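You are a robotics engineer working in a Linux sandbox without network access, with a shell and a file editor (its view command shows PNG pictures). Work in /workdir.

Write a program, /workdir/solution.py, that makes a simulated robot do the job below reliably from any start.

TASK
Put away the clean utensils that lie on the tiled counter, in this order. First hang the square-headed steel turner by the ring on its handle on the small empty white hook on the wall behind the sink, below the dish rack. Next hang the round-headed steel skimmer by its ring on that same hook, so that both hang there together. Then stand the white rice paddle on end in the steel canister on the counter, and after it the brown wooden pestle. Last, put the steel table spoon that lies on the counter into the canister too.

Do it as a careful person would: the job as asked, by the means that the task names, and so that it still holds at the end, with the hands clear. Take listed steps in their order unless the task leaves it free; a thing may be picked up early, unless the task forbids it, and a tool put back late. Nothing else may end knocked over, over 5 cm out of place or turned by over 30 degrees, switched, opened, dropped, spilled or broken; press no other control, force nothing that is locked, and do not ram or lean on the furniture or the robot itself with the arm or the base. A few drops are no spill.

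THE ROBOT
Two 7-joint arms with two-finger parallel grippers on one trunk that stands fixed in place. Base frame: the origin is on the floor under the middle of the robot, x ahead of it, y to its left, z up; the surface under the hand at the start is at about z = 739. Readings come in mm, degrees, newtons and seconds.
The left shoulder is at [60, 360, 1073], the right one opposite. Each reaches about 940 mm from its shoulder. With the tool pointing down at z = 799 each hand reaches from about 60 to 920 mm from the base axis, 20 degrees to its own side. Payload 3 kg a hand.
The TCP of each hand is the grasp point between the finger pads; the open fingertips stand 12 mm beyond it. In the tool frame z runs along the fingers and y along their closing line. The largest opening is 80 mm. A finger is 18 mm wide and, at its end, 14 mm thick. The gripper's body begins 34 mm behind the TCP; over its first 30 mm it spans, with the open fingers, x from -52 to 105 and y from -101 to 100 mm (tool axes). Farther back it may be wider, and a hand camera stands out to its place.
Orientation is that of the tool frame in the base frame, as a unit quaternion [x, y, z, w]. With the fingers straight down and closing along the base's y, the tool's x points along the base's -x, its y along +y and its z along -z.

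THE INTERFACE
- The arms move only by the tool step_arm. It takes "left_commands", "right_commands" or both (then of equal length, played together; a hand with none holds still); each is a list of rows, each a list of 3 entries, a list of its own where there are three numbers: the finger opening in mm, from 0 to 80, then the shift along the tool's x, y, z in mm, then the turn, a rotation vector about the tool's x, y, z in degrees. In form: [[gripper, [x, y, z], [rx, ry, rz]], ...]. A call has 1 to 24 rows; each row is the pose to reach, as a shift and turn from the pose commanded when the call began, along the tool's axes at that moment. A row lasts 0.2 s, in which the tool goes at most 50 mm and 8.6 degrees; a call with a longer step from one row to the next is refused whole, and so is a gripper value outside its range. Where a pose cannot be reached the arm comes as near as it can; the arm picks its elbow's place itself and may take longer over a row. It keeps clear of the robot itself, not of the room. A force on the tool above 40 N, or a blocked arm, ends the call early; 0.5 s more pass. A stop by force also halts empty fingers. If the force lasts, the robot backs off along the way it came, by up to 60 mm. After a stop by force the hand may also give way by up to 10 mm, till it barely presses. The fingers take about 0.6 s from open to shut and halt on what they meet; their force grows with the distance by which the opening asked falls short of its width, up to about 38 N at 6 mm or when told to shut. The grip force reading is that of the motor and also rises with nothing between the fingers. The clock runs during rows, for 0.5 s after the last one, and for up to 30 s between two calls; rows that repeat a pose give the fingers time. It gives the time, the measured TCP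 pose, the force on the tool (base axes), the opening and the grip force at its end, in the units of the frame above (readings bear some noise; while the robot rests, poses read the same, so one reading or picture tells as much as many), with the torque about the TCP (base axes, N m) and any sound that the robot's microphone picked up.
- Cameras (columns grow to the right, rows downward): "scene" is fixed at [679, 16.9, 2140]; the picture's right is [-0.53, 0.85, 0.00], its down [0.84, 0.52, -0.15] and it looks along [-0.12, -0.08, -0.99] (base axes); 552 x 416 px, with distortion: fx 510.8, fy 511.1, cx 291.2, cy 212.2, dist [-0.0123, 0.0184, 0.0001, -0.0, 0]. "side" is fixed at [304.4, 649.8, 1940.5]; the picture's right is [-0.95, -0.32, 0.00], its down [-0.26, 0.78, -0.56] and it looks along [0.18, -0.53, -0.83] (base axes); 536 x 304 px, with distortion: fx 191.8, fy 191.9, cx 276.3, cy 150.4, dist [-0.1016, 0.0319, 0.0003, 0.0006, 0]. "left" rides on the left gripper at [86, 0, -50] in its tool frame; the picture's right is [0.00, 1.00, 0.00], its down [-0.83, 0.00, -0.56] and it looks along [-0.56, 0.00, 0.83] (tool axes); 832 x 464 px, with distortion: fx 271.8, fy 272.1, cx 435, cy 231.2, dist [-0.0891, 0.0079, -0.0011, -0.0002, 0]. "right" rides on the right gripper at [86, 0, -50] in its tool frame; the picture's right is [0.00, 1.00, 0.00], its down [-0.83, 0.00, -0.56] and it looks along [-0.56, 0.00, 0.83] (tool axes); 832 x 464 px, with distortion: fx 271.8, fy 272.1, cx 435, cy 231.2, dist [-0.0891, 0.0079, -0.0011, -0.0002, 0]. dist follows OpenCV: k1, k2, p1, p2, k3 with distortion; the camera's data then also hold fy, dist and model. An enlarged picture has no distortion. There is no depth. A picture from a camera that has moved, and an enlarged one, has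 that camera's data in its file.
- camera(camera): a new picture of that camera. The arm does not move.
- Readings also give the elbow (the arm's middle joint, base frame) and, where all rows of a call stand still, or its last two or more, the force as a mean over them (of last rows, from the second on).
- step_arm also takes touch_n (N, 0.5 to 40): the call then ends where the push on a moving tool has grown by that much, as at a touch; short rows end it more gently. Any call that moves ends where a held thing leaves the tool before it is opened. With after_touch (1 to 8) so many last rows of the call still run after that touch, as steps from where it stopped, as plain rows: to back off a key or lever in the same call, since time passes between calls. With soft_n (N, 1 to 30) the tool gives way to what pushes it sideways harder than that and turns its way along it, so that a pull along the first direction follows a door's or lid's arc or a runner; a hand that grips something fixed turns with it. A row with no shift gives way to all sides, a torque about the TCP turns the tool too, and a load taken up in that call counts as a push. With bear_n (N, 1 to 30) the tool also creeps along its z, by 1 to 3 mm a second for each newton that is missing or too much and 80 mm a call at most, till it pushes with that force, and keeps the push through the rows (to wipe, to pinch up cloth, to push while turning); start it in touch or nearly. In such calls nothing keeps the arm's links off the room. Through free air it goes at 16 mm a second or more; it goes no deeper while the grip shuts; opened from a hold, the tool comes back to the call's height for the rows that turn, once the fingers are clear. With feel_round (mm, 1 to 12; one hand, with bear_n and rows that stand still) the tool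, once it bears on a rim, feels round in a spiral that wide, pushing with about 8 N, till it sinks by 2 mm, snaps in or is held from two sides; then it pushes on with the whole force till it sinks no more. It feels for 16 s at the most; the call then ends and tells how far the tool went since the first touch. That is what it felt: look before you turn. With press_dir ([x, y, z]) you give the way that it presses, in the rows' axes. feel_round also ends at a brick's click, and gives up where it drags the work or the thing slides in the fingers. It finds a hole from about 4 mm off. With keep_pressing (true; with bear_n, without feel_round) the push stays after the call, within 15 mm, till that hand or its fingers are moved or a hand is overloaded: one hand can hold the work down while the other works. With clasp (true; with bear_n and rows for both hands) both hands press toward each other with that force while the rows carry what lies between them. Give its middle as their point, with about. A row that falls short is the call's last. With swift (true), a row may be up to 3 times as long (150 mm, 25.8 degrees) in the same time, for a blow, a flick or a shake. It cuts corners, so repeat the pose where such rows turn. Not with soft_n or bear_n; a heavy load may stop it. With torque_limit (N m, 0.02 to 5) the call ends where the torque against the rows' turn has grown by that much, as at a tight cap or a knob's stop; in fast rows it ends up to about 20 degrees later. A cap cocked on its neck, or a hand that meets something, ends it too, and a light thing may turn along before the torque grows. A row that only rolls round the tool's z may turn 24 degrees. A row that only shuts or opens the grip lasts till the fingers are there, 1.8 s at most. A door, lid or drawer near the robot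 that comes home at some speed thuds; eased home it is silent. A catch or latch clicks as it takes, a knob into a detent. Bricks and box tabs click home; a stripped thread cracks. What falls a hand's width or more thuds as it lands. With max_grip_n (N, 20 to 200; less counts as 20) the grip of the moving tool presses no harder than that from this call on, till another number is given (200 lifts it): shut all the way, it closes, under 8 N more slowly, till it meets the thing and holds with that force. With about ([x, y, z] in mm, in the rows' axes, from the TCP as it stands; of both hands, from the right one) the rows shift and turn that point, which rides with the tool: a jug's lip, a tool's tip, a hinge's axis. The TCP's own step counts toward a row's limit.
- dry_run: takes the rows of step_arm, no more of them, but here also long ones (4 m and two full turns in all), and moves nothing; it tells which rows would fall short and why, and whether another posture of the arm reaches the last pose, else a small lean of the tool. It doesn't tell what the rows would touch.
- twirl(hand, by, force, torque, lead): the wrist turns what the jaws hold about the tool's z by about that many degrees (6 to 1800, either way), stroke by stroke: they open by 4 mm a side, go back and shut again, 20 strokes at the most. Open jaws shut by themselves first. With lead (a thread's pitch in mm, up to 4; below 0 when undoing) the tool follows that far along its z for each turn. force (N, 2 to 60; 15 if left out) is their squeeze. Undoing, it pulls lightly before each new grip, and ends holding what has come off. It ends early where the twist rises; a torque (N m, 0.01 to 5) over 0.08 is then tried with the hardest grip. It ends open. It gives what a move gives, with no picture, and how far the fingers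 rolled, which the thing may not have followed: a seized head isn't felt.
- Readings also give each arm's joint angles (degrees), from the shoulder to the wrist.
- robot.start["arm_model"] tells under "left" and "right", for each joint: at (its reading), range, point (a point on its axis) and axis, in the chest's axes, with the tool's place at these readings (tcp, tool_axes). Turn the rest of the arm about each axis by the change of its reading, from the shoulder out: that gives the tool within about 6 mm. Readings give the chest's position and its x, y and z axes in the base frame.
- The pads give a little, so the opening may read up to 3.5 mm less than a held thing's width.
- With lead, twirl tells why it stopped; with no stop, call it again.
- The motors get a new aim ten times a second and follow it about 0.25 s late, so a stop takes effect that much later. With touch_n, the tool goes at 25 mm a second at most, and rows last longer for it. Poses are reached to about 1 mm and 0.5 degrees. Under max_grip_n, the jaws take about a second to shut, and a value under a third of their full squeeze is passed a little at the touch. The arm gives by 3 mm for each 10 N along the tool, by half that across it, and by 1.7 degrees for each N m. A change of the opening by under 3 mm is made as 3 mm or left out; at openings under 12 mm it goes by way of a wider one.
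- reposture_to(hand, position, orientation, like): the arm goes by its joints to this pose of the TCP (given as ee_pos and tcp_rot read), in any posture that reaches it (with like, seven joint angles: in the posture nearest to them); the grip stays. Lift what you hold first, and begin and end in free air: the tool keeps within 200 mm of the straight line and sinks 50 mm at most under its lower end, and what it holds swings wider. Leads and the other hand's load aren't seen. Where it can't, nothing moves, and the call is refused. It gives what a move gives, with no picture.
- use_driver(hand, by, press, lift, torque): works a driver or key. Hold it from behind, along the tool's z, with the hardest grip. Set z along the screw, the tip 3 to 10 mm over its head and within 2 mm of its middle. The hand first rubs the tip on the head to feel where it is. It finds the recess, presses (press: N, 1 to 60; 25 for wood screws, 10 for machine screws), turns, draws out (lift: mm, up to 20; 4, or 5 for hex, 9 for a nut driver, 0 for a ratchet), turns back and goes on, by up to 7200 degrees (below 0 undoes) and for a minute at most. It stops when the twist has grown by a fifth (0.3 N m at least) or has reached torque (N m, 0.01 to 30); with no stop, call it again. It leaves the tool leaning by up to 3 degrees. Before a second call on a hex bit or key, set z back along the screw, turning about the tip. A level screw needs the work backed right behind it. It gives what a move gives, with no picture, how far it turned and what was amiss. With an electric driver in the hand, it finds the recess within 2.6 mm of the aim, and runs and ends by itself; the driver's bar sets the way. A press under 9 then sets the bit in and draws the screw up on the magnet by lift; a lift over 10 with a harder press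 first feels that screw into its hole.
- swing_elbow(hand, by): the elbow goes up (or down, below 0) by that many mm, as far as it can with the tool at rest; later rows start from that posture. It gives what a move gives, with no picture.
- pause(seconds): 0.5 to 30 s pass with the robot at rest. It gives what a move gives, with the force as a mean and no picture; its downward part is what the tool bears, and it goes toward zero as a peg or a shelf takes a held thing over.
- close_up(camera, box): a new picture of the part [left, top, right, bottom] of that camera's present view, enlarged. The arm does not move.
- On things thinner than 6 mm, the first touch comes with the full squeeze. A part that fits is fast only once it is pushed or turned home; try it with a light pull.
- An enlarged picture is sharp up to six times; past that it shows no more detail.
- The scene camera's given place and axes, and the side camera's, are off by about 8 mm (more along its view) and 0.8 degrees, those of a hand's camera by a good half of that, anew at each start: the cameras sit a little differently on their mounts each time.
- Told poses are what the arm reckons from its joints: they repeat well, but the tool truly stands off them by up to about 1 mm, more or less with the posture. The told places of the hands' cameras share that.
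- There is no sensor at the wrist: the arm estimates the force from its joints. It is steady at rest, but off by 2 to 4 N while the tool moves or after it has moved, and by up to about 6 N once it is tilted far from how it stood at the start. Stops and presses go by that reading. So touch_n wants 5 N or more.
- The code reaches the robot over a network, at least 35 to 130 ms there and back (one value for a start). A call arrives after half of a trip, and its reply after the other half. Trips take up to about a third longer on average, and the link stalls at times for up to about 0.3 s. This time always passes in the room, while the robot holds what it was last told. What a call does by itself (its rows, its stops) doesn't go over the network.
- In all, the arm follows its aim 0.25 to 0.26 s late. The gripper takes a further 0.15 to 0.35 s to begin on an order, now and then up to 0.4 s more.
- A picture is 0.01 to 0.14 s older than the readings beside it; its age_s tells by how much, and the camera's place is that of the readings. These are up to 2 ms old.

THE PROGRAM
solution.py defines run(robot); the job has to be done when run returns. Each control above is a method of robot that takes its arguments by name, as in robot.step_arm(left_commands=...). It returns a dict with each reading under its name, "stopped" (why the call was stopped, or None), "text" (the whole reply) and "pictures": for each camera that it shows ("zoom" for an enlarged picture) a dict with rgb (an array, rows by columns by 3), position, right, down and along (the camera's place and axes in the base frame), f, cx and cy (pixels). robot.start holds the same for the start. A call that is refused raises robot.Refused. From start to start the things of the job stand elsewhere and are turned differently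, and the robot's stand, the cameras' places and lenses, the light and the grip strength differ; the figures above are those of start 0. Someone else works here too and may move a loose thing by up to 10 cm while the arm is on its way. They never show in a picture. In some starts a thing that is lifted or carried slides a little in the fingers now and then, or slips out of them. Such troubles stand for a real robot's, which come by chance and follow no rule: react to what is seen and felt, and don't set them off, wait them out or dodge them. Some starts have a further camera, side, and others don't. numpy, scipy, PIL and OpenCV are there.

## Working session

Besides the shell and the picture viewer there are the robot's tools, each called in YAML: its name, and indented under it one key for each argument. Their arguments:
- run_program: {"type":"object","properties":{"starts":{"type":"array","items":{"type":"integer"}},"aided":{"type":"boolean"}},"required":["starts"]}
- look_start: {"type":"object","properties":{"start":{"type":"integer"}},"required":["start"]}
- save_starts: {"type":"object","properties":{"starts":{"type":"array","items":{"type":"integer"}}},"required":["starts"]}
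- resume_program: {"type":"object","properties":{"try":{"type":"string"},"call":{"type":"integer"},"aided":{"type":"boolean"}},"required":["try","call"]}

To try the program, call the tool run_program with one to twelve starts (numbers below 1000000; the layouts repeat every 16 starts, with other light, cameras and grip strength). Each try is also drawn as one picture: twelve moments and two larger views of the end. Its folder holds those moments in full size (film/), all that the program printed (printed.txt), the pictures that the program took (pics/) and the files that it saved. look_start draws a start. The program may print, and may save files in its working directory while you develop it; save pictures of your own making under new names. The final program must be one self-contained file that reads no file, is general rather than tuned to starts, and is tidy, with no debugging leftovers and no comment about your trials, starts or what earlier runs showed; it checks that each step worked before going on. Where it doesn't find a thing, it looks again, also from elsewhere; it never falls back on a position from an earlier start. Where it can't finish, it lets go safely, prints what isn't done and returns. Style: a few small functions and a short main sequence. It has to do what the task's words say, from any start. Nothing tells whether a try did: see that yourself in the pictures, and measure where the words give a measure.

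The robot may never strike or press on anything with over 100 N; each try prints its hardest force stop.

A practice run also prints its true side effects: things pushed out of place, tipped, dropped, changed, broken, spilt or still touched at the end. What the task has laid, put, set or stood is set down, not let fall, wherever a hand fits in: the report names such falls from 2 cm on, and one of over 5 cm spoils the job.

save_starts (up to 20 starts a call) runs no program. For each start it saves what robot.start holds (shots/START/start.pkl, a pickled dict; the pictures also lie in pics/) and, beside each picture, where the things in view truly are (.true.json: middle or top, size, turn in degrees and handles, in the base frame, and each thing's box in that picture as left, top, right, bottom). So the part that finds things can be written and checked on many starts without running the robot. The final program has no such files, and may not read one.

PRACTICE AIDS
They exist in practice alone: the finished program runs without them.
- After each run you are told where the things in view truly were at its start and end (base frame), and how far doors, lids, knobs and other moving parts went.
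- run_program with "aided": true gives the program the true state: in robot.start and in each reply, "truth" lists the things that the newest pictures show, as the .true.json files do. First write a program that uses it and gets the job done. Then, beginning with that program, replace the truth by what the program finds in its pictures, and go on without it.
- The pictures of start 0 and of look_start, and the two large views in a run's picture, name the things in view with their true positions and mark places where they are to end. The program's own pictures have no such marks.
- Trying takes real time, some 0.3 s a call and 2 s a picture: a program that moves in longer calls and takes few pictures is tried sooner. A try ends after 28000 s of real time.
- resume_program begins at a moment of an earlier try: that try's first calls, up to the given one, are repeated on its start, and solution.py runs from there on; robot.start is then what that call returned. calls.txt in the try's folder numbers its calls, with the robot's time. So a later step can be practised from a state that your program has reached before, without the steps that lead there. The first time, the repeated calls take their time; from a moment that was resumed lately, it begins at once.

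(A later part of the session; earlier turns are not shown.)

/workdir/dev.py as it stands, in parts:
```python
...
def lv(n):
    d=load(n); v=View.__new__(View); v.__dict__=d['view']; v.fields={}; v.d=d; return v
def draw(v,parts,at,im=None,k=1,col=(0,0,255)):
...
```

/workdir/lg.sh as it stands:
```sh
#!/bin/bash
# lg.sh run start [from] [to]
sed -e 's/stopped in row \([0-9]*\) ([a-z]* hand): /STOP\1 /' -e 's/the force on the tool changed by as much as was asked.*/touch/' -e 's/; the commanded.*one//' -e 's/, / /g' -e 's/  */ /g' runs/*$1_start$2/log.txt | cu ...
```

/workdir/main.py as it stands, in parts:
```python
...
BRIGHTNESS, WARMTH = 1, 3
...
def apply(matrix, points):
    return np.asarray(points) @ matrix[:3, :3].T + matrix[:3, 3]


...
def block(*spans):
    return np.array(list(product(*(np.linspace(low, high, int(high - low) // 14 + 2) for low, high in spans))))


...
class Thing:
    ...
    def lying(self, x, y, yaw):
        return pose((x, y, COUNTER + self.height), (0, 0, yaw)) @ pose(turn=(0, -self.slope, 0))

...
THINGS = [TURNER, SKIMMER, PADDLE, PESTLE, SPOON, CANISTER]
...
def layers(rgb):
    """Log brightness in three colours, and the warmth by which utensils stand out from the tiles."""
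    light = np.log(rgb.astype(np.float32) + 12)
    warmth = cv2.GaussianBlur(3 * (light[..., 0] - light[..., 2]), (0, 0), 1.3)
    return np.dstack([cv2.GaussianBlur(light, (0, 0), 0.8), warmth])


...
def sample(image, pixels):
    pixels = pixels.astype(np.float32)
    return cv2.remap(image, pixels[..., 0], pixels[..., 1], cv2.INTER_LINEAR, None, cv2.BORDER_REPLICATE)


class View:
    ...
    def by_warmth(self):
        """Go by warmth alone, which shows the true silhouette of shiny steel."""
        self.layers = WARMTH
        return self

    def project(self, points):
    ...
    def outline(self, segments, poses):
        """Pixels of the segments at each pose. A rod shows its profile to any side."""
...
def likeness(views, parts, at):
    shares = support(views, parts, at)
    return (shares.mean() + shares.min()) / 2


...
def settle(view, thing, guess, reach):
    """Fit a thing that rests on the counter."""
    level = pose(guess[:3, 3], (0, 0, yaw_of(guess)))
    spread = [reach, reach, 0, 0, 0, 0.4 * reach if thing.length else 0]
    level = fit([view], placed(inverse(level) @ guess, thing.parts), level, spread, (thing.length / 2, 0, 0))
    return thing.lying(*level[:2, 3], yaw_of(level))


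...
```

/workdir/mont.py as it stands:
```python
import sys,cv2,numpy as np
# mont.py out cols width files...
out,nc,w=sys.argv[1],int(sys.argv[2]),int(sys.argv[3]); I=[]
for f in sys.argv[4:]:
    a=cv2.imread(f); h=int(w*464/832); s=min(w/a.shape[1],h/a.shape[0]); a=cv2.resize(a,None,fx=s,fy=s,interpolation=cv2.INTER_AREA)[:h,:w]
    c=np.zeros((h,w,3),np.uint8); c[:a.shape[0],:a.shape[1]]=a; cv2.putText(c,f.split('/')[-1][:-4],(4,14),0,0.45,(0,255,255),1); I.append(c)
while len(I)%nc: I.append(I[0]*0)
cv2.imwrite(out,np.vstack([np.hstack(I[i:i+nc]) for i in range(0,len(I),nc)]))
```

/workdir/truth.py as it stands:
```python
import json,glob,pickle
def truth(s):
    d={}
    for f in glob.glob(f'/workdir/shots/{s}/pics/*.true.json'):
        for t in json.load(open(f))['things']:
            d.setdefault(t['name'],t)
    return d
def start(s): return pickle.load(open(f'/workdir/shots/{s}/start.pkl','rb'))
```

```bash
cd /workdir && for s in 32 33 35 41 43; do echo == $s; ./lg.sh 016 $s | grep -E 'TROUBLE|changed|like stands|like look_for>spot (paddle|pestle)|like stand>is_m|REFUSED' | awk '{if ($0 ~ /like/ && $0 !~ /is_mouth/) {n=split($0,a,"] "); if (a[2]+0<0.55) next}; print}' | cut -c1-165 | head -14; done
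```

```text
== 32
 400.0 like stand>is_mouth canister v214 (683.3 263.5 864.0 | 0.0 0.0 0.0) [0.5 0.49] 0.49 TRUE [0.7 3.5 0.5] tilt 0/-0 age 0
 421.4 like stands>look_for>spot paddle v224 (739.2 449.7 747.0 | -0.0 -0.0 -160.6) [0.54 0.76] 0.59 TRUE [ 7.4 196.9 85. ] tilt 71/-0 age 0
 421.4 like stands>look_for>spot paddle v225 (555.4 412.8 747.0 | 0.0 0.0 10.1) [0.63 0.6 ] 0.61 TRUE [ 23.2 -206.7 85. ] tilt 71/-0 age 0
 424.7 like stands>look_for>spot paddle v230 (747.4 424.8 747.0 | -0.0 -0.0 -169.7) [0.53 0.63] 0.55 TRUE [-21.4 184.6 85. ] tilt 71/-0 age 0
 424.7 like stands>look_for>spot paddle v231 (733.5 463.7 747.0 | -0.0 -0.0 -154.7) [0.51 0.67] 0.55 TRUE [ 27.9 200.3 85. ] tilt 71/-0 age 0
 427.1 changed 0.6442417331812998
 486.9 like stand>is_mouth canister v270 (685.7 262.0 864.0 | 0.0 0.0 0.0) [0.67 0.66] 0.66 TRUE [-1.7 5. 0.5] tilt 0/-0 age 0
 505.0 like stands>look_for>spot pestle v278 (393.4 578.5 762.5 | -0.1 2.6 4.9) [0.82 0.6 ] 0.66 TRUE [ 193.1 -340. 78.2] tilt 164/3 age 0
 530.0 like stands>look_for>spot pestle v321 (395.1 578.5 762.5 | -0.1 2.6 4.7) [0.78 0.56] 0.62 TRUE [ 192.9 -338.6 78.2] tilt 164/3 age 0
 533.4 like stands>look_for>spot pestle v328 (387.8 578.5 762.5 | -0.1 2.6 4.5) [0.75 0.52] 0.58 TRUE [ 201.5 -338.2 78.6] tilt 164/3 age 0
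 535.9 changed 0.4321550741163056
 599.0 like stand>is_mouth canister v369 (681.4 268.5 864.0 | 0.0 0.0 0.0) [0.1 0.29] 0.15 TRUE [ 2.6 -1.5 0.5] tilt 0/-0 age 0
 625.6 changed 0.18700114025085518
== 33
 302.5 !! TROUBLE something is in the way of the rice paddle
 425.8 like stand>is_mouth canister v223 (720.9 210.9 864.0 | 0.0 0.0 0.0) [0.5 0.54] 0.51 TRUE [-5.9 2.1 0.5] tilt 0/-0 age 0
 446.0 like stands>look_for>spot paddle v234 (607.8 362.6 747.0 | 0.0 0.0 9.6) [0.62 0.54] 0.56 TRUE [ 5.3 -205.3 86. ] tilt 74/-0 age 0
 451.9 changed 0.758266818700114
 514.4 like stand>is_mouth canister v279 (714.2 213.1 864.0 | 0.0 0.0 0.0) [0.54 0.59] 0.55 TRUE [ 0.8 -0.1 0.5] tilt 0/-0 age 0
 531.7 like stands>look_for>spot pestle v287 (864.8 96.0 762.5 | -3.2 1.1 142.2) [0.68 0.57] 0.60 TRUE [ 83.2 -10.7 73.3] tilt 164/3 age 0
 537.6 changed 0.3956670467502851
 594.8 like stand>is_mouth canister v333 (729.6 209.6 864.0 | 0.0 0.0 0.0) [0.6 0.59] 0.59 TRUE [-14.6 3.4 0.5] tilt 0/-0 age 0
 618.6 changed 0.2782212086659065
== 35
 384.9 like stand>is_mouth canister v197 (708.5 305.6 864.0 | 0.0 0.0 0.0) [0.47 0.53] 0.49 TRUE [2.5 1.4 0.5] tilt 0/-0 age 0
 403.0 like stands>look_for>spot paddle v205 (738.6 502.8 747.0 | -0.0 -0.0 -159.7) [0.58 0.74] 0.62 TRUE [-14.1 220.5 87. ] tilt 76/-0 age 0
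 403.0 like stands>look_for>spot paddle v206 (746.1 477.2 747.0 | -0.0 -0.0 -168.7) [0.59 0.61] 0.59 TRUE [-46.9 203.7 87. ] tilt 76/-0 age 0
 407.4 like stands>look_for>spot paddle v213 (745.8 476.3 747.0 | -0.0 -0.0 -170.1) [0.54 0.71] 0.58 TRUE [-52.4 204. 87. ] tilt 76/-0 age 0
 407.4 like stands>look_for>spot paddle v214 (740.0 503.0 747.0 | -0.0 -0.0 -160.1) [0.61 0.67] 0.62 TRUE [-13.9 220.5 87. ] tilt 76/-0 age 0
 441.0 !! TROUBLE the rice paddle cannot be reached
 481.2 like stands>look_for>spot paddle v346 (738.5 502.9 747.0 | -0.0 -0.0 -159.7) [0.58 0.75] 0.62 TRUE [-14. 220.5 87. ] tilt 76/-0 age 0
 506.1 like stands>look_for>spot paddle v390 (738.2 502.7 747.0 | -0.0 -0.0 -159.7) [0.57 0.7 ] 0.60 TRUE [-14.4 220.4 87. ] tilt 76/-0 age 0
 506.1 like stands>look_for>spot paddle v391 (738.8 502.9 747.0 | -0.0 -0.0 -159.7) [0.58 0.71] 0.61 TRUE [-13.9 220.4 87. ] tilt 76/-0 age 0
 506.1 like stands>look_for>spot paddle v392 (746.3 476.5 747.0 | -0.0 -0.0 -168.9) [0.54 0.62] 0.56 TRUE [-47.8 203.2 87. ] tilt 76/-0 age 0
 509.8 like stands>look_for>spot paddle v397 (739.7 502.4 747.0 | -0.0 -0.0 -160.1) [0.59 0.67] 0.61 TRUE [-14.7 220.3 87. ] tilt 76/-0 age 0
 509.8 like stands>look_for>spot paddle v399 (746.4 476.4 747.0 | -0.0 -0.0 -170.0) [0.52 0.68] 0.56 TRUE [-51.6 204. 87. ] tilt 76/-0 age 0
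 513.3 changed 0.6465222348916762
 572.9 like stand>is_mouth canister v438 (709.0 306.0 864.0 | 0.0 0.0 0.0) [0.63 0.47] 0.51 TRUE [2. 1. 0.5] tilt 0/-0 age 0
== 41
 341.9 like stand>is_mouth canister v166 (710.8 221.4 864.0 | 0.0 0.0 0.0) [0.55 0.59] 0.56 TRUE [-3.8 -1.4 0.5] tilt 0/-0 age 0
 361.5 like stands>look_for>spot paddle v176 (796.4 376.4 747.0 | -0.0 -0.0 -169.6) [0.51 0.69] 0.55 TRUE [ 2.6 179.7 86. ] tilt 73/-0 age 0
 364.8 like stands>look_for>spot paddle v183 (797.6 375.7 747.0 | -0.0 -0.0 -169.8) [0.51 0.68] 0.55 TRUE [ 2.7 179.2 86. ] tilt 73/-0 age 0
 364.8 like stands>look_for>spot paddle v184 (791.0 400.4 747.0 | -0.0 -0.0 -161.0) [0.62 0.7 ] 0.64 TRUE [ 31.1 187.6 86. ] tilt 73/-0 age 0
 390.6 like stands>look_for>spot paddle v228 (789.5 402.1 747.0 | -0.0 -0.0 -160.2) [0.6 0.71] 0.63 TRUE [ 32.8 187.9 86. ] tilt 73/-0 age 0
 406.3 !! TROUBLE the rice paddle cannot be reached
 417.1 !! TROUBLE the rice paddle cannot be reached
 427.9 !! TROUBLE the rice paddle cannot be reached
 442.2 !! TROUBLE the rice paddle cannot be reached
 456.6 !! TROUBLE the rice paddle cannot be reached
 467.3 !! TROUBLE the rice paddle cannot be reached
 467.3 !! TROUBLE the rice paddle could not be put away
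== 43
 333.4 like stand>is_mouth canister v161 (640.6 181.2 864.0 | 0.0 0.0 0.0) [0.38 0.54] 0.42 TRUE [-1.6 0.8 0.5] tilt 0/-0 age 0
 353.1 like stands>look_for>spot paddle v171 (688.4 400.6 747.0 | -0.0 -0.0 -159.9) [0.62 0.67] 0.63 TRUE [ 12.6 234.9 87. ] tilt 76/-0 age 0
 368.9 !! TROUBLE the rice paddle cannot be reached
 381.6 !! TROUBLE the rice paddle cannot be reached
 394.5 !! TROUBLE the rice paddle cannot be reached
 407.3 !! TROUBLE the rice paddle cannot be reached
 419.9 !! TROUBLE the rice paddle cannot be reached
 432.6 !! TROUBLE the rice paddle cannot be reached
 445.4 !! TROUBLE the rice paddle cannot be reached
 445.4 !! TROUBLE the rice paddle could not be put away
```

```bash
cd /workdir && ./lg.sh 016 46 | grep -v 'survey>' | sed -n '16,85p' | cut -c1-185
```

```text
 49.8 #33 r fetch>look_for>move (451.8 -5.6 1060.4 | y-0.0) p0 [-89 4 132 123 -3 59 45] F [1.7 -0.2 -0.4] gap 80.0 
 49.8 like fetch>look_for>spot turner v035 (351.1 -27.6 741.0 | 0.0 0.0 0.2) [0.94 0.96] 0.94 TRUE [-3.2 -2.8 0. ] tilt 90/-0 age 0
 51.1 #36 r fetch>look_for>trip (451.8 -5.6 1060.3 | y-0.0) p0 [-89 4 132 123 -3 59 44] F [1.7 0.0 -0.3] gap 80.0 
 51.1 dry ok
 53.5 #38 r fetch>take>move (425.9 -27.1 818.7 | y0.1) p34 [-107 -38 140 114 42 75 7] F [1.1 -1.1 -3.0] gap 80.0 
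 53.5 like fetch>take turner v039 (350.9 -27.9 741.0 | 0.0 0.0 -1.0) [0.7 0.96] 0.77 TRUE [-2.9 -0.3 0. ] tilt 90/-0 age 0
 55.2 #40 r fetch>take>move (426.1 -28.9 798.6 | y-0.9) p34 [-108 -40 141 114 45 73 6] F [0.7 1.6 -2.2] gap 40.0 
 58.4 #41 r fetch>take>feel (426.1 -29.3 760.0 | y-0.9) p34 [-109 -45 143 112 48 71 4] F [0.1 1.0 -2.5] gap 40.0 
 61.6 #42 r take>bear>feel (425.8 -29.4 754.1 | y-0.9) p34 [-109 -46 143 112 48 71 4] F [0.1 -0.3 -3.0] gap 40.0 STOP13 touch
 63.4 #43 r take>bear>feel (425.8 -29.3 754.1 | y-0.9) p34 [-109 -46 143 112 48 71 4] F [0.4 0.0 -1.6] gap 40.0 STOP6 touch
 64.2 #44 r take>bear>move (425.8 -29.2 754.1 | y-0.9) p34 [-109 -46 143 112 48 71 4] F [0.4 0.1 -1.8] gap 40.0 
 65.4 #45 r fetch>take>grip (425.8 -29.2 754.1 | y-0.9) p34 [-109 -46 143 112 48 71 4] F [0.2 -0.1 -1.8] gap 13.0 
 65.4 like fetch>take>measure_hold turner v047 (350.1 -28.6 741.0 | -0.0 -0.0 -0.6) [0.8 0.91] 0.83 TRUE [-2.2 0.8 -0. ] tilt 90/-0 age 0
 65.4 hold change (-0.7 -0.7 0.0 | 0.0 0.0 0.3)
 71.5 #48 r fetch>take>trip (426.1 -28.5 798.6 | y-0.8) p34 [-106 -41 140 114 46 74 6] F [1.1 -1.2 -3.3] gap 13.0 TRUE [-1.5 0. -2.4] tilt 85/0 age 0
 73.0 #49 r fetch>take>trip (430.7 -23.7 899.7 | y-0.1) p28 [-98 -26 132 118 36 74 13] F [1.1 0.1 -2.5] gap 0.0 STOP5 the held thing left the tool TRUE [ -64.3 -9.5 -143.6] tilt 90/-6 a
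 74.8 #50 r fetch>take>trip (452.7 -5.6 1059.9 | y-0.2) p0 [-77 5 120 123 -5 60 46] F [1.3 -0.6 -1.3] gap 0.0 TRUE [-241.6 -25.5 -234.1] tilt 90/-34 age 0
 76.0 #51 r check_hold>let_go>grip (452.6 -5.2 1059.8 | y-0.2) p0 [-77 5 120 123 -5 60 46] F [1.2 -0.6 -1.5] gap 40.0 
 76.0 !! TROUBLE the turner is not in the hand
 77.3 #52 r fetch>go_home (452.2 -6.3 1059.9 | y-0.2) p0 [-77 5 120 123 -5 60 46] F [1.0 0.4 -1.2] gap 80.0 
 80.2 #60 r fetch>look_for>move (451.1 -6.0 1059.9 | y0.3) p0 [-77 5 120 123 -5 60 46] F [1.0 -0.4 -1.6] gap 80.0 
 80.2 like fetch>look_for>spot turner v062 (311.1 -33.3 741.0 | 0.0 0.0 1.3) [0.91 0.97] 0.93 TRUE [-3.2 -2.2 0. ] tilt 90/-0 age 0
 81.6 #63 r fetch>look_for>trip (451.1 -5.9 1059.9 | y0.3) p0 [-77 5 120 123 -5 60 46] F [1.2 -0.3 -1.7] gap 80.0 
 81.6 dry ok
 83.9 #65 r fetch>take>move (386.8 -31.2 818.4 | y1.3) p34 [-100 -35 137 122 44 72 6] F [1.1 -0.1 -1.6] gap 80.0 
 83.9 like fetch>take turner v066 (310.2 -35.0 741.0 | 0.0 0.0 1.0) [0.74 0.95] 0.79 TRUE [-2.3 0.1 0. ] tilt 90/-0 age 0
 85.7 #67 r fetch>take>move (385.6 -33.6 798.6 | y0.8) p34 [-100 -37 138 121 46 71 5] F [0.9 0.5 -2.4] gap 40.0 
 88.9 #68 r fetch>take>feel (385.6 -32.9 760.1 | y0.8) p34 [-102 -43 140 119 50 69 2] F [0.3 -0.1 -3.1] gap 40.0 
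 91.9 #69 r take>bear>feel (386.0 -33.5 754.0 | y0.8) p34 [-103 -43 142 119 50 68 2] F [1.1 0.6 -2.0] gap 40.0 STOP12 touch
 94.0 #70 r take>bear>feel (385.3 -33.6 754.0 | y0.8) p34 [-103 -43 141 119 50 68 2] F [0.8 -0.4 -2.0] gap 40.0 STOP7 touch
 94.8 #71 r take>bear>move (385.5 -33.5 754.0 | y0.8) p34 [-103 -43 141 119 50 68 2] F [1.2 -0.2 -2.7] gap 40.0 
 96.0 #72 r fetch>take>grip (385.6 -33.5 754.0 | y1.3) p34 [-103 -43 142 119 50 69 1] F [1.4 -0.4 -1.6] gap 13.0 
 96.0 like fetch>take>measure_hold turner v074 (310.0 -34.0 741.5 | 0.3 0.4 0.6) [0.85 0.89] 0.86 TRUE [-2.1 -0.2 0.2] tilt 90/0 age 0
 96.0 hold change (-0.2 1.3 0.1 | -0.0 0.1 -0.7)
 102.1 #75 r fetch>take>trip (385.3 -34.3 793.2 | y1.3) p34 [-100 -38 138 121 47 71 4] F [2.1 -0.4 -3.0] gap 13.0 TRUE [-1.8 0.6 -0.2] tilt 90/0 age 0
 104.9 #76 r fetch>take>trip (451.7 -5.0 1060.2 | y0.1) p0 [-73 5 117 123 -6 60 46] F [-0.3 -0.4 -2.6] gap 13.0 TRUE [-1.6 0. -0.3] tilt 123/-34 age 0
 107.3 #77 r hang>move (471.0 -89.7 1069.5 | y-32.0) p21 [-81 9 111 122 10 72 58] F [0.6 0.2 -2.4] gap 13.0 STOP9 the arm was blocked TRUE [-2.1 0.4 -5.9] tilt 94/-13 age 0
 107.3 !! TROUBLE the right arm did not get through
 109.5 #78 r hang>trip (451.2 -5.0 1059.8 | y0.5) p0 [-72 6 116 123 -6 60 46] F [-0.6 0.4 -2.3] gap 13.0 TRUE [-2.1 -0.2 -5.5] tilt 115/-34 age 0
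 109.5 dry ok
 109.5 dry ok
 112.0 #81 r fetch>lay_down>move (428.6 -46.1 818.7 | y-0.0) p34 [-103 -39 134 116 45 76 4] F [0.9 -0.6 -3.3] gap 13.0 TRUE [-2.1 0.3 -5.7] tilt 81/0 age 0
 116.7 #82 r fetch>lay_down>feel (428.4 -46.4 760.2 | y-0.0) p34 [-106 -46 139 114 50 73 1] F [0.9 -0.3 -3.7] gap 13.0 TRUE [-2. 0.6 -1.3] tilt 88/-0 age 0
 119.1 #83 r lay_down>bear>feel (428.5 -46.0 754.2 | y0.1) p34 [-106 -47 139 113 50 73 0] F [1.1 1.4 -1.0] gap 13.0 TRUE [-2.1 0.1 -0.3] tilt 90/-0 age 0
 119.9 #84 r lay_down>bear>move (428.5 -46.0 754.3 | y-0.0) p34 [-106 -47 139 113 50 73 0] F [1.1 1.3 -1.1] gap 13.0 TRUE [-2.1 0.2 -0.3] tilt 90/-0 age 0
 121.0 #85 r lay_down>let_go>grip (428.5 -46.0 754.3 | y-0.0) p34 [-106 -47 139 113 50 73 0] F [1.1 1.1 -0.9] gap 39.8 
 126.5 #86 r fetch>lay_down>trip (428.2 -45.8 798.6 | y0.1) p34 [-104 -42 136 115 46 75 3] F [0.4 -1.3 -3.1] gap 39.8 
 130.2 #87 r fetch>lay_down>trip (451.8 -5.1 1060.3 | y0.5) p0 [-70 6 114 123 -6 60 46] F [-0.1 1.7 -1.3] gap 39.8 
 131.5 #88 r fetch>go_home (451.8 -5.1 1060.2 | y0.5) p0 [-70 6 114 123 -6 60 46] F [0.5 1.2 -1.1] gap 79.9 
 134.5 #96 r fetch>look_for>move (450.8 -5.5 1059.3 | y0.1) p-0 [-70 7 114 123 -7 60 48] F [0.9 1.2 -1.6] gap 79.9 
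 134.5 like fetch>look_for>spot turner v098 (354.9 -42.7 741.0 | 0.0 0.0 0.0) [0.93 0.96] 0.94 TRUE [-4. -3.3 0. ] tilt 90/-0 age 0
 135.8 #99 r fetch>look_for>trip (451.1 -5.6 1059.3 | y-0.0) p-0 [-70 7 114 123 -7 60 48] F [0.7 1.4 -0.8] gap 79.9 
 135.8 dry ok
 138.1 #101 r fetch>take>move (430.6 -42.8 818.9 | y-0.1) p34 [-102 -40 133 115 46 78 3] F [0.8 -0.5 -1.7] gap 79.9 
 138.1 like fetch>take turner v102 (353.3 -45.8 741.0 | 0.0 0.0 0.1) [0.73 0.97] 0.79 TRUE [-2.4 -0.3 0. ] tilt 90/-0 age 0
 139.9 #103 r fetch>take>move (428.1 -46.2 799.4 | y0.3) p34 [-103 -43 134 115 48 76 2] F [0.7 -0.4 -2.4] gap 39.8 
 143.3 #104 r fetch>take>feel (428.5 -45.9 759.7 | y0.4) p34 [-105 -47 138 113 50 74 0] F [-0.7 -0.4 -1.1] gap 39.8 
 146.7 #105 r take>bear>feel (428.3 -45.6 754.0 | y0.4) p34 [-106 -48 138 113 51 73 0] F [1.0 0.0 -2.4] gap 39.8 STOP14 touch
 148.8 #106 r take>bear>feel (428.2 -45.5 754.0 | y-0.3) p34 [-106 -48 138 113 51 73 0] F [-0.1 -0.3 -2.3] gap 39.8 STOP7 touch
 149.6 #107 r take>bear>move (428.3 -45.5 754.0 | y-0.3) p34 [-106 -48 138 113 51 73 0] F [0.1 -0.3 -2.8] gap 39.8 
 151.0 #108 r fetch>take>grip (428.3 -45.5 754.0 | y-0.3) p34 [-106 -48 138 113 51 73 0] F [0.1 -0.7 -2.6] gap 13.0 
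 151.0 like fetch>take>measure_hold turner v110 (353.1 -45.1 740.8 | 0.0 -0.1 -0.1) [0.82 0.92] 0.85 TRUE [-2.2 0.3 -0.1] tilt 90/-0 age 0
 151.0 hold change (-0.2 0.1 0.0 | -0.0 0.0 0.1)
 157.1 #111 r fetch>take>trip (427.8 -45.9 794.0 | y0.4) p34 [-103 -43 135 115 48 76 1] F [1.3 -0.7 -4.5] gap 13.0 TRUE [-1.7 -0.7 0. ] tilt 90/0 age 0
 159.9 #112 r fetch>take>trip (452.1 -5.9 1060.1 | y0.1) p0 [-64 8 108 123 -9 60 49] F [2.8 0.3 -3.1] gap 13.0 TRUE [-2.2 -0.5 -3.7] tilt 119/-34 age 0
 162.2 #113 r hang>move (471.0 -88.0 1069.0 | y-30.8) p21 [-71 16 103 122 3 71 63] F [1.6 0.3 -2.3] gap 13.0 STOP9 the arm was blocked TRUE [-2.2 -0.5 -3.7] tilt 98/-13 age 0
 162.2 !! TROUBLE the right arm did not get through
 164.6 #114 r hang>trip (451.9 -5.0 1059.8 | y-0.1) p-0 [-62 9 107 123 -11 60 50] F [1.6 -0.8 -1.6] gap 13.0 TRUE [-2.1 -0.3 -4. ] tilt 119/-34 age 0
 164.6 dry ok
 164.6 dry ok
```

```bash
cd /workdir && ls runs/016_start46/film; grep -E '#(2[2-5]|77|113) ' runs/016_start46/log.txt | cut -c1-330; grep -n 'did not get' runs/016_start46/log.txt | head; ./lg.sh 016 46 | grep -E 'hang>move|take skimmer' | cut -c1-170; sed -n 1,40p kin.py
```

```text
00_0s.png
01_27s.png
02_51s.png
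03_84s.png
04_117s.png
05_151s.png
06_193s.png
07_240s.png
08_301s.png
09_397s.png
10_502s.png
11_616s.png
  42.2 #22 l get_ready>go_home (451.9 444.8 1059.8 | y-0.1) p0 [0, -25, -12, 146, -6, 59, -8] F [-1.0, -0.3, -1.0] gap 80.0  
  44.2 #23 r get_ready>go_home (452.4 -7.0 1059.0 | y-0.0) p0 [-90, 4, 132, 124, -3, 59, 44] F [1.1, 0.7, -1.4] gap 80.0  
  45.8 #24 r fetch>go_home (451.9 -5.5 1059.1 | y-0.0) p0 [-90, 4, 132, 123, -3, 59, 44] F [1.3, 0.1, 0.1] gap 80.0  
 107.3 #77 r hang>move (471.0 -89.7 1069.5 | y-32.0) p21 [-81, 9, 111, 122, 10, 72, 58] F [0.6, 0.2, -2.4] gap 13.0 stopped in row 9 (right hand): the arm was blocked; the commanded pose is now the measured one TRUE [-2.1  0.4 -5.9] tilt 94/-13 age 0
 162.2 #113 r hang>move (471.0 -88.0 1069.0 | y-30.8) p21 [-71, 16, 103, 122, 3, 71, 63] F [1.6, 0.3, -2.3] gap 13.0 stopped in row 9 (right hand): the arm was blocked; the commanded pose is now the measured one TRUE [-2.2 -0.5 -3.7] tilt 98/-13 age 0
66: 107.3 !! TROUBLE the right arm did not get through
101: 162.2 !! TROUBLE the right arm did not get through
136: 216.5 !! TROUBLE the right arm did not get through
230: 400.2 !! TROUBLE the right arm did not get through
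286: 520.2 !! TROUBLE the right arm did not get through
 107.3 #77 r hang>move (471.0 -89.7 1069.5 | y-32.0) p21 [-81 9 111 122 10 72 58] F [0.6 0.2 -2.4] gap 13.0 STOP9 the arm was blocked TRUE [-2.1 0.4 -5.9] tilt 94/-13 age
 162.2 #113 r hang>move (471.0 -88.0 1069.0 | y-30.8) p21 [-71 16 103 122 3 71 63] F [1.6 0.3 -2.3] gap 13.0 STOP9 the arm was blocked TRUE [-2.2 -0.5 -3.7] tilt 98/-13 a
 216.5 #149 r hang>move (476.3 -114.4 1072.6 | y-41.1) p27 [-40 -8 60 122 30 78 49] F [-0.2 0.1 -2.7] gap 13.0 STOP12 the arm was blocked TRUE [-1.2 -1.1 -1.2] tilt 97/-9
 276.7 #186 r hang>move (513.6 -269.8 1088.8 | y-99.4) p64 [-106 60 105 148 10 38 94] F [-1.3 -0.9 -2.1] gap 13.0 TRUE [-3.3 -0.5 1.2] tilt 59/32 age 0
 281.5 #187 r hang>move (558.4 -456.8 1108.9 | y-170.2) p110 [-121 66 96 152 134 43 -27] F [-4.0 -0.6 -3.8] gap 13.0 TRUE [-3. 0.2 0.5] tilt 13/78 age 0
 375.4 like fetch>take skimmer v238 (350.4 99.8 741.0 | 0.0 0.0 0.1) [0.69 0.98] 0.76 TRUE [-2. 0.1 0. ] tilt 90/-0 age 0
 400.2 #249 r hang>move (476.7 -116.4 1071.8 | y-42.1) p27 [-48 -10 66 122 33 80 47] F [0.2 -0.2 -1.2] gap 13.0 STOP12 the arm was blocked TRUE [-0.1 -0.7 -5.5] tilt 92/-
 436.8 like fetch>take skimmer v276 (352.4 -5.4 741.0 | 0.0 0.0 -0.0) [0.8 0.98] 0.85 TRUE [-2. -0.5 0. ] tilt 90/-0 age 0
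 463.5 #287 r hang>move (515.1 -276.0 1090.3 | y-102.0) p66 [-108 61 105 149 11 35 94] F [-1.5 -1.9 -0.6] gap 13.0 TRUE [-1.7 0.6 -2.1] tilt 53/33 age 0
 468.1 #288 r hang>move (559.0 -456.8 1110.2 | y-169.9) p110 [-121 66 96 151 134 43 -27] F [-4.1 -1.3 -2.2] gap 13.0 TRUE [-1.8 0.2 -2.6] tilt 9/77 age 0
 551.7 like fetch>take skimmer v353 (233.7 204.8 741.0 | 0.0 0.0 6.5) [0.3 0.55] 0.36 TRUE [ 338.9 -716.4 313. ] tilt 2/-0 age 0
 565.2 like fetch>take skimmer v369 (231.2 205.1 741.0 | 0.0 0.0 5.9) [0.15 0.62] 0.26 TRUE [ 347.9 -712.9 313. ] tilt 2/-0 age 0
 576.9 like fetch>take skimmer v384 (228.0 205.2 741.0 | 0.0 0.0 5.8) [0.19 0.58] 0.28 TRUE [ 353.4 -711.7 313. ] tilt 2/-0 age 0
 588.7 like fetch>take skimmer v399 (231.0 205.1 741.0 | 0.0 0.0 6.0) [0.14 0.58] 0.25 TRUE [ 347.5 -713.3 313. ] tilt 2/-0 age 0
 600.2 like fetch>take skimmer v414 (229.9 205.9 741.0 | 0.0 0.0 5.6) [0.17 0.58] 0.27 TRUE [ 353.3 -711.1 313. ] tilt 2/-0 age 0
 611.9 like fetch>take skimmer v429 (228.5 204.3 741.0 | 0.0 0.0 6.3) [0.15 0.54] 0.25 TRUE [ 346.7 -714.9 313. ] tilt 2/-0 age 0
import numpy as np
from scipy.spatial.transform import Rotation as Rot
from scipy.optimize import least_squares
class Model:
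    def __init__(s,m,chest=(0,0,1073)):
        s.at=np.array(m['at']); s.ax=np.array(m['axis']); s.ax/=np.linalg.norm(s.ax,axis=1)[:,None]
        s.pt=np.array(m['point'])+chest; s.rng=np.array(m['range']); s.tcp=np.array(m['tcp'])+chest; s.R=np.array(m['tool_axes']).T
    def fk(s,q,full=False):
        R=np.eye(3); t=np.zeros(3); P=[];A=[]
        Rs=Rot.from_rotvec(s.ax*np.radians(np.asarray(q)-s.at)[:,None]).as_matrix()
        for i in range(7):
            P.append(R@s.pt[i]+t); A.append(R@s.ax[i])
            t=t+R@(s.pt[i]-Rs[i]@s.pt[i]); R=R@Rs[i]
        if full: return R@s.tcp+t,R@s.R,np.array(P),np.array(A)
        return R@s.tcp+t,R@s.R
    def ik(s,p,R,q0,w=0.02,margin=3,it=60):
        q=np.clip(np.array(q0,float),s.rng[:,0]+margin,s.rng[:,1]-margin)
        def f(q):
            a,B=s.fk(q)
            return np.r_[a-p,Rot.from_matrix(B@R.T).as_rotvec()*300,w*(q-q0)]
        r=least_squares(f,q,bounds=(s.rng[:,0]+margin-1e-6,s.rng[:,1]-margin+1e-6),max_nfev=it)
        return r.x,np.linalg.norm(r.fun[:6])
def frame(z,x):
    z=np.array(z,float);z/=np.linalg.norm(z);x=np.array(x,float);x=x-z*(x@z);x/=np.linalg.norm(x)
    return np.c_[x,np.cross(z,x),z]
```

View /workdir/runs/016_start46/film.png

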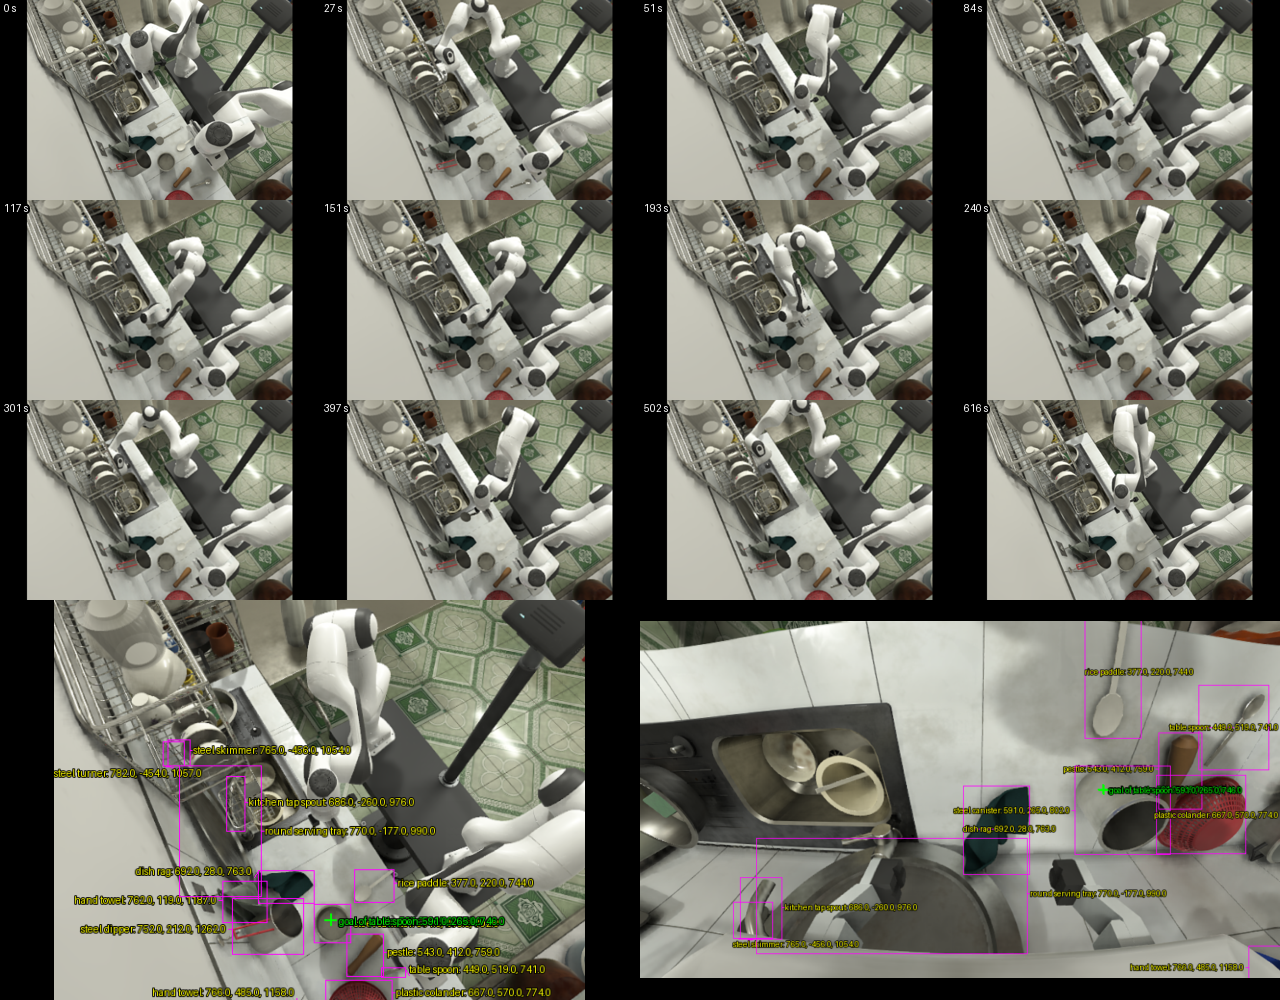

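```bash
cd /workdir && cat > fp.py <<'E'
import sys,re,glob,collections
from dev import *
F=collections.defaultdict(list); T=collections.defaultdict(list)
TH={t.name.split()[-1]:t for t in THINGS}
for r in sys.argv[1:]:
  for d in sorted(glob.glob(f'runs/{r}_*')):
    for l in open(d+'/log.txt'):
        m=re.search(r'like \S*spot (\w+) (v\d+) \((\S+) (\S+) (\S+) \| \S+ \S+ (\S+)\) \[([^\]]*)\] ([-\d.]+) TRUE \[([^\]]*)\]',l)
        if not m: continue
        th=TH[m[1]]; e=np.array(m[9].split(),float); at=th.lying(float(m[3]),float(m[4]),float(m[6])); L=float(m[8])
        if L<0.45 and np.linalg.norm(e)>15: continue
        v=lv(f'{d}/{m[2]}'); W=layers(v.rgb)[...,WARMTH]
        w=np.median(sample(W,v.project(apply(at,block((10,th.length-10),(0,0),(0,0))))[None]))
        (T if np.linalg.norm(e)<15 else F)[m[1]].append((L,round(float(w),2),d[5:].replace('_start','/')+m[2],*np.round(apply(at,(th.length/2,0,0))[:2]).astype(int).tolist(),m[7]))
for k in TH:
    if T[k]: print(k,'TRUE',len(T[k]),'warmth',np.percentile([t[1] for t in T[k]],[0,50,100]),*sorted(T[k])[:3],sep=' ')
    seen=[]
    for f in sorted(F[k],reverse=True):
        key=(f[2].split('v')[0],f[3]//60,f[4]//60)
        if key not in seen and len(seen)<9: seen.append(key); print('    false',f)
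E
python3 fp.py 014 016; for d in runs/016*; do echo $d; grep -E ' r (get_ready>go_home|fetch>go_home|hang>move|hangs>move)' $d/log.txt | sed -e 's/.*#\([0-9]*\) r \([a-z_>]*\).* p[-0-9]* \(\[[^]]*\]\).*/\1 \2 \3/' -e 's/, /,/g' | head -9 | tr '\n' ' '; echo; done
```

```text
turner TRUE 34 warmth [-0.34  0.28  0.46] (0.6, -0.33, '014/12v211', 487, -43, '0.45 0.86 0.96') (0.64, -0.34, '014/12v326', 488, -43, '0.5  0.89 0.96') (0.71, -0.33, '014/12v241', 489, -44, '0.61 0.89 0.94')
    false (0.48, -0.34, '014/12v212', 510, -51, '0.61 0.79 0.36')
skimmer TRUE 40 warmth [-0.29  0.27  0.45] (0.71, -0.29, '014/12v078', 518, 98, '0.63 0.83 0.87') (0.74, -0.28, '014/12v124', 517, 99, '0.68 0.85 0.89') (0.77, 0.17, '014/26v146', 570, -4, '0.67 0.93 0.97')
    false (0.74, 0.28, '016/46v395', 354, 225, '0.77 0.73')
    false (0.53, -0.28, '014/12v035', 519, -31, '0.82 0.91 0.36')
paddle TRUE 70 warmth [-0.03  0.15  0.27] (0.71, 0.03, '016/33v136', 514, 223, '0.98 0.63') (0.72, 0.0, '016/33v085', 515, 223, '0.96 0.63') (0.73, 0.02, '016/33v141', 514, 224, '0.98 0.65')
    false (0.67, 1.79, '016/43v270', 599, 368, '0.65 0.72')
    false (0.67, 1.73, '016/41v345', 700, 370, '0.64 0.76')
    false (0.64, 1.79, '016/35v263', 651, 470, '0.62 0.69')
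    false (0.61, 0.88, '016/32v225', 649, 429, '0.63 0.6 ')
    false (0.59, 1.98, '016/32v224', 650, 418, '0.54 0.76')
    false (0.56, 1.7, '016/41v194', 703, 359, '0.53 0.63')
    false (0.56, 0.51, '016/33v234', 701, 378, '0.62 0.54')
    false (0.54, 0.36, '016/32v036', 586, 108, '0.56 0.53')
    false (0.53, 1.78, '016/43v170', 603, 356, '0.51 0.61')
pestle TRUE 112 warmth [1.52 1.8  2.02] (0.99, 1.52, '016/35v081', 642, 464, '0.99 0.99') (0.99, 1.55, '016/35v030', 641, 463, '0.99 0.99') (0.99, 1.58, '016/41v028', 695, 365, '0.99 0.99')
    false (0.66, 0.06, '016/32v278', 479, 586, '0.82 0.6 ')
    false (0.62, 0.06, '016/32v321', 481, 586, '0.78 0.56')
    false (0.6, 1.78, '016/33v287', 797, 149, '0.68 0.57')
    false (0.57, -0.16, '016/35v455', 406, 592, '0.84 0.48')
    false (0.54, 3.92, '016/32v302', 376, 646, '0.59 0.53')
    false (0.51, 2.76, '016/35v453', 374, 769, '0.5  0.55')
    false (0.5, 0.04, '016/32v316', 762, 145, '0.48 0.58')
    false (0.48, 3.95, '016/32v294', 375, 709, '0.49 0.48')
    false (0.47, 0.32, '016/33v294', 427, 589, '0.78 0.36')
spoon TRUE 119 warmth [0.09 0.19 0.38] (0.69, 0.13, '016/35v460', 438, 568, '0.95 0.61') (0.7, 0.12, '016/35v165', 439, 568, '0.94 0.62') (0.71, 0.13, '016/35v223', 438, 568, '0.96 0.62')
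    false (0.51, 1.92, '016/32v380', 799, 210, '0.51 0.54')
    false (0.51, 1.67, '016/33v342', 796, 122, '0.48 0.59')
    false (0.5, 1.86, '016/46v028', 567, 405, '0.45 0.64')
    false (0.45, 0.08, '016/32v378', 760, 94, '0.47 0.44')
runs/016_start32
3 get_ready>go_home [18,-17,22,137,7,58,36] 4 get_ready>go_home [-66,39,116,135,-38,70,71] 23 get_ready>go_home [-100,-16,132,106,13,64,27] 24 get_ready>go_home [-32,51,90,103,-52,82,68] 25 fetch>go_home [-32,51,90,103,-52,82,68] 58 hang>move [-99,64,100,142,3,35,99] 59 hang>move [-121,66,96,152,135,42,-28] 76 hangs>move [-110,25,108,136,52,55,65] 77 hangs>move [-124,50,99,154,136,53,-17] 
runs/016_start33
3 get_ready>go_home [19,-16,21,137,7,58,36] 4 get_ready>go_home [-66,39,116,135,-38,70,71] 23 get_ready>go_home [-105,-20,129,102,17,66,18] 24 get_ready>go_home [-35,59,93,99,-59,88,64] 25 fetch>go_home [-35,59,93,99,-59,88,64] 57 hang>move [-97,66,97,134,-3,45,100] 58 hang>move [-124,61,96,148,127,43,-16] 75 hangs>move [-103,28,97,131,44,58,67] 76 hangs>move [-124,62,96,148,127,42,-17] 
runs/016_start35
3 get_ready>go_home [25,-16,16,137,5,58,38] 4 get_ready>go_home [-66,40,116,135,-38,69,71] 23 get_ready>go_home [-101,-22,134,98,17,67,29] 24 get_ready>go_home [-19,40,75,96,-40,76,64] 25 fetch>go_home [-19,40,75,97,-40,75,63] 26 fetch>go_home [-19,40,75,96,-40,75,64] 52 hang>move [-94,55,102,142,18,30,91] 53 hang>move [-117,58,98,155,142,52,-29] 70 hangs>move [-101,31,107,138,50,44,69] 
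runs/016_start41
3 get_ready>go_home [25,-16,16,137,5,58,38] 4 get_ready>go_home [-66,40,116,135,-38,70,71] 23 get_ready>go_home [-106,-20,130,102,16,66,19] 24 get_ready>go_home [-35,59,93,99,-59,88,64] 25 fetch>go_home [-35,59,93,99,-59,88,64] 50 hang>move [-98,67,97,134,-4,45,101] 51 hang>move [-124,64,96,148,126,41,-18] 68 hangs>move [-104,29,97,131,43,57,67] 69 hangs>move [-124,65,96,148,127,40,-19] 
runs/016_start43
3 get_ready>go_home [22,-16,18,137,6,58,37] 4 get_ready>go_home [-66,39,116,135,-38,70,71] 23 get_ready>go_home [-93,2,128,121,-2,60,36] 24 fetch>go_home [-93,2,128,122,-2,59,36] 49 hang>move [-117,30,109,138,44,58,66] 50 hang>move [-125,61,96,149,127,43,-16] 67 hangs>move [-117,32,108,139,43,57,67] 68 hangs>move [-124,65,96,148,126,40,-18] 69 hangs>move [-99,68,76,132,121,48,-22] 
runs/016_start46
3 get_ready>go_home [25,-16,16,137,5,58,38] 4 get_ready>go_home [-66,39,116,135,-38,70,71] 23 get_ready>go_home [-90,4,132,124,-3,59,44] 24 fetch>go_home [-90,4,132,123,-3,59,44] 52 fetch>go_home [-77,5,120,123,-5,60,46] 77 hang>move [-81,9,111,122,10,72,58] 88 fetch>go_home [-70,6,114,123,-6,60,46] 113 hang>move [-71,16,103,122,3,71,63] 124 fetch>go_home [-60,11,105,123,-12,60,51] 
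```

```bash
cd /workdir && cat > ds.py <<'E'
import re,collections
from dev import *
TH={t.name.split()[-1]:t for t in THINGS}
def dataset(runs,lo=0.4):
    D=[]; seen=collections.Counter()
    for r in runs:
      for d in sorted(glob.glob(f'runs/{r}_*')):
        for l in open(d+'/log.txt'):
            m=re.search(r'like \S*spot (\w+) (v\d+) \((\S+) (\S+) (\S+) \| \S+ \S+ (\S+)\) \[([^\]]*)\] ([-\d.]+) TRUE \[([^\]]*)\]',l)
            if not m: continue
            th=TH[m[1]]; e=np.array(m[9].split(),float); at=th.lying(float(m[3]),float(m[4]),float(m[6])); L=float(m[8]); ok=np.linalg.norm(e)<15
            if L<lo and not ok: continue
            v=lv(f'{d}/{m[2]}'); key=(d,m[1],ok,*(at[:2,3]//30),*(v.eye[:2]//40))
            seen[key]+=1
            if seen[key]<2: D.append((th,ok,d[5:].replace('_start','/')+m[2],v,at))
    return D
def report(D,f,name):
    print(name); R=collections.defaultdict(list)
    for th,ok,tag,v,at in D: R[th.name,ok].append((round(float(f(v,th,at)),2),tag))
    for th in THINGS[:5]:
        print('  ',th.name[-6:],'T',len(R[th.name,True]),*['%s %s'%x for x in sorted(R[th.name,True])[:3]],'| F',len(R[th.name,False]),*['%s %s'%x for x in sorted(R[th.name,False])[::-1][:3]])
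E
cat > t12.py <<'E'
from ds import *
D=dataset(['013','014','016'])
def warm(v,th,at):
    v.fields={}; v.by_warmth(); at=settle(v,th,at,2); return likeness([v],th.parts[-2:],at)
def signed(d,refit):
  def f(v,th,at):
    if refit: v.fields={}; v.by_warmth(); at=settle(v,th,at,2)
    W=layers(v.rgb)[...,WARMTH]; S=[]
    for part in th.parts[-2:]:
        px=v.outline(part,at[None])[0]; mid=px.mean(1); way=px[:,1]-px[:,0]; n=way[:,::-1]*[1,-1]; n/=np.linalg.norm(n,axis=1,keepdims=True)
        n*=np.sign(((mid-mid.mean(0))*n).sum(1,keepdims=True)); n*=d*v.focal[0]/np.linalg.norm(at[:3,3]-v.eye)
        a,b,c=(sample(W,(mid+k*n)[None])[0] for k in(-1,1,3))
        S.append(np.mean(np.tanh((a-b)/0.08)))
    return (np.mean(S)+min(S))/2
  return f
report(D,lambda v,th,at:likeness([v],th.parts[-2:],at),'now')
report(D,warm,'warmth')
report(D,signed(1.5,0),'signed1.5'); report(D,signed(2.5,0),'signed2.5')
E
time python3 t12.py
```

```text
nowTraceback (most recent call last):
  File "/workdir/t12.py", line 16, in <module>
    report(D,lambda v,th,at:likeness([v],th.parts[-2:],at),'now')
    ~~~~~~^^^^^^^^^^^^^^^^^^^^^^^^^^^^^^^^^^^^^^^^^^^^^^^^^^^^^^^
  File "/workdir/ds.py", line 19, in report
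    for th,ok,tag,v,at in D: R[th.name,ok].append((round(float(f(v,th,at)),2),tag))
                                                               ~^^^^^^^^^
  File "/workdir/t12.py", line 16, in <lambda>
    report(D,lambda v,th,at:likeness([v],th.parts[-2:],at),'now')
                            ~~~~~~~~^^^^^^^^^^^^^^^^^^^^^^
  File "/workdir/main.py", line 269, in likeness
    shares = support(views, parts, at)
  File "/workdir/main.py", line 264, in support
    return np.array([np.mean([view.agreement(view.outline(part, at[None]), 0) for view in views])
                              ~~~~~~~~~~~~~~^^^^^^^^^^^^^^^^^^^^^^^^^^^^^^^^^
  File "/workdir/main.py", line 249, in agreement
    seen = sample(self.field(blur), pixels.mean(-2))
                  ~~~~~~~~~~^^^^^^
  File "/workdir/main.py", line 240, in field
    for f in edge_field(layers(self.rgb)[..., self.layers], 0.008))
                                              ^^^^^^^^^^^
AttributeError: 'View' object has no attribute 'layers'

real	0m1.167s
user	0m0.855s
sys	0m0.417s
```

```bash
cd /workdir && sed -i 's/v.fields={}; v.d=d;/v.fields={}; v.layers=slice(None); v.d=d;/' dev.py && time python3 t12.py
```

```text
now
   turner T 24 0.77 014/12v173 0.83 014/12v077 0.83 014/12v123 | F 1 0.47 014/12v212
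   kimmer T 22 0.78 014/12v128 0.8 016/46v220 0.81 013/26v036 | F 5 0.66 016/46v362 0.65 016/46v349 0.5 014/12v035
   paddle T 39 0.71 016/33v085 0.75 014/12v177 0.75 016/32v146 | F 55 0.66 016/41v188 0.64 016/41v184 0.63 016/43v171
   pestle T 20 0.98 013/28v029 0.98 013/28v499 0.99 013/26v029 | F 22 0.65 016/32v278 0.58 016/33v287 0.58 016/32v328
   spoon T 17 0.72 014/12v330 0.73 016/35v031 0.75 013/28v560 | F 9 0.51 016/33v342 0.51 016/32v380 0.49 016/46v028
warmth
   turner T 24 0.69 014/12v173 0.76 014/12v034 0.8 014/12v123 | F 1 0.44 014/12v212
   kimmer T 22 0.77 014/12v036 0.79 016/41v032 0.82 013/26v036 | F 5 0.5 016/46v362 0.43 016/46v349 0.35 016/46v315
   paddle T 39 0.43 013/28v138 0.53 013/28v028 0.53 016/32v146 | F 55 0.53 016/41v208 0.52 016/32v225 0.51 016/41v184
   pestle T 20 0.99 013/26v029 0.99 013/28v029 0.99 013/28v421 | F 22 0.54 016/33v287 0.53 016/32v302 0.52 016/32v301
   spoon T 17 0.62 016/35v031 0.65 013/28v630 0.71 013/28v622 | F 9 0.52 016/33v342 0.5 016/46v028 0.43 016/33v343
signed1.5
   turner T 24 0.68 014/12v173 0.8 014/12v034 0.87 014/12v077 | F 1 0.47 014/12v212
   kimmer T 22 0.88 014/12v128 0.89 013/26v161 0.89 014/12v036 | F 5 0.5 014/12v035 0.35 016/46v349 0.2 016/46v315
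   paddle T 39 0.09 014/29v082 0.12 016/32v146 0.25 016/46v026 | F 55 0.63 016/41v214 0.61 016/35v332 0.6 016/41v184
   pestle T 20 1.0 013/26v029 1.0 013/28v029 1.0 013/28v421 | F 22 0.69 016/33v287 0.51 016/33v289 0.48 016/35v453
   spoon T 17 0.61 016/46v029 0.71 016/32v031 0.75 013/28v622 | F 9 0.66 016/46v028 0.49 016/32v380 0.41 016/33v341
signed2.5
   turner T 24 0.79 014/12v173 0.95 014/12v034 0.96 014/12v077 | F 1 0.5 014/12v212
   kimmer T 22 0.94 014/26v035 0.94 014/29v037 0.94 016/46v220 | F 5 0.56 014/12v035 0.5 016/46v349 0.23 016/46v362
   paddle T 39 0.22 014/29v082 0.26 016/32v146 0.35 016/33v035 | F 55 0.72 016/41v214 0.69 016/41v184 0.67 016/35v028
   pestle T 20 1.0 013/26v029 1.0 013/28v029 1.0 013/28v421 | F 22 0.74 016/33v287 0.5 016/33v289 0.48 016/35v453
   spoon T 17 0.69 016/46v029 0.73 016/32v031 0.76 013/28v622 | F 9 0.71 016/46v028 0.44 016/32v380 0.35 016/33v341
real	0m51.631s
user	0m48.342s
sys	0m3.455s
```

```bash
cd /workdir && python3 mont.py v/m.png 3 600 runs/016_start33/v085.jpg runs/016_start32/v146.jpg runs/016_start35/v031.jpg runs/016_start46/v362.jpg runs/016_start41/v188.jpg runs/016_start32/v278.jpg runs/016_start32/v369.jpg runs/016_start43/v161.jpg runs/016_start33/v333.jpg
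```

```text
(no output)
```

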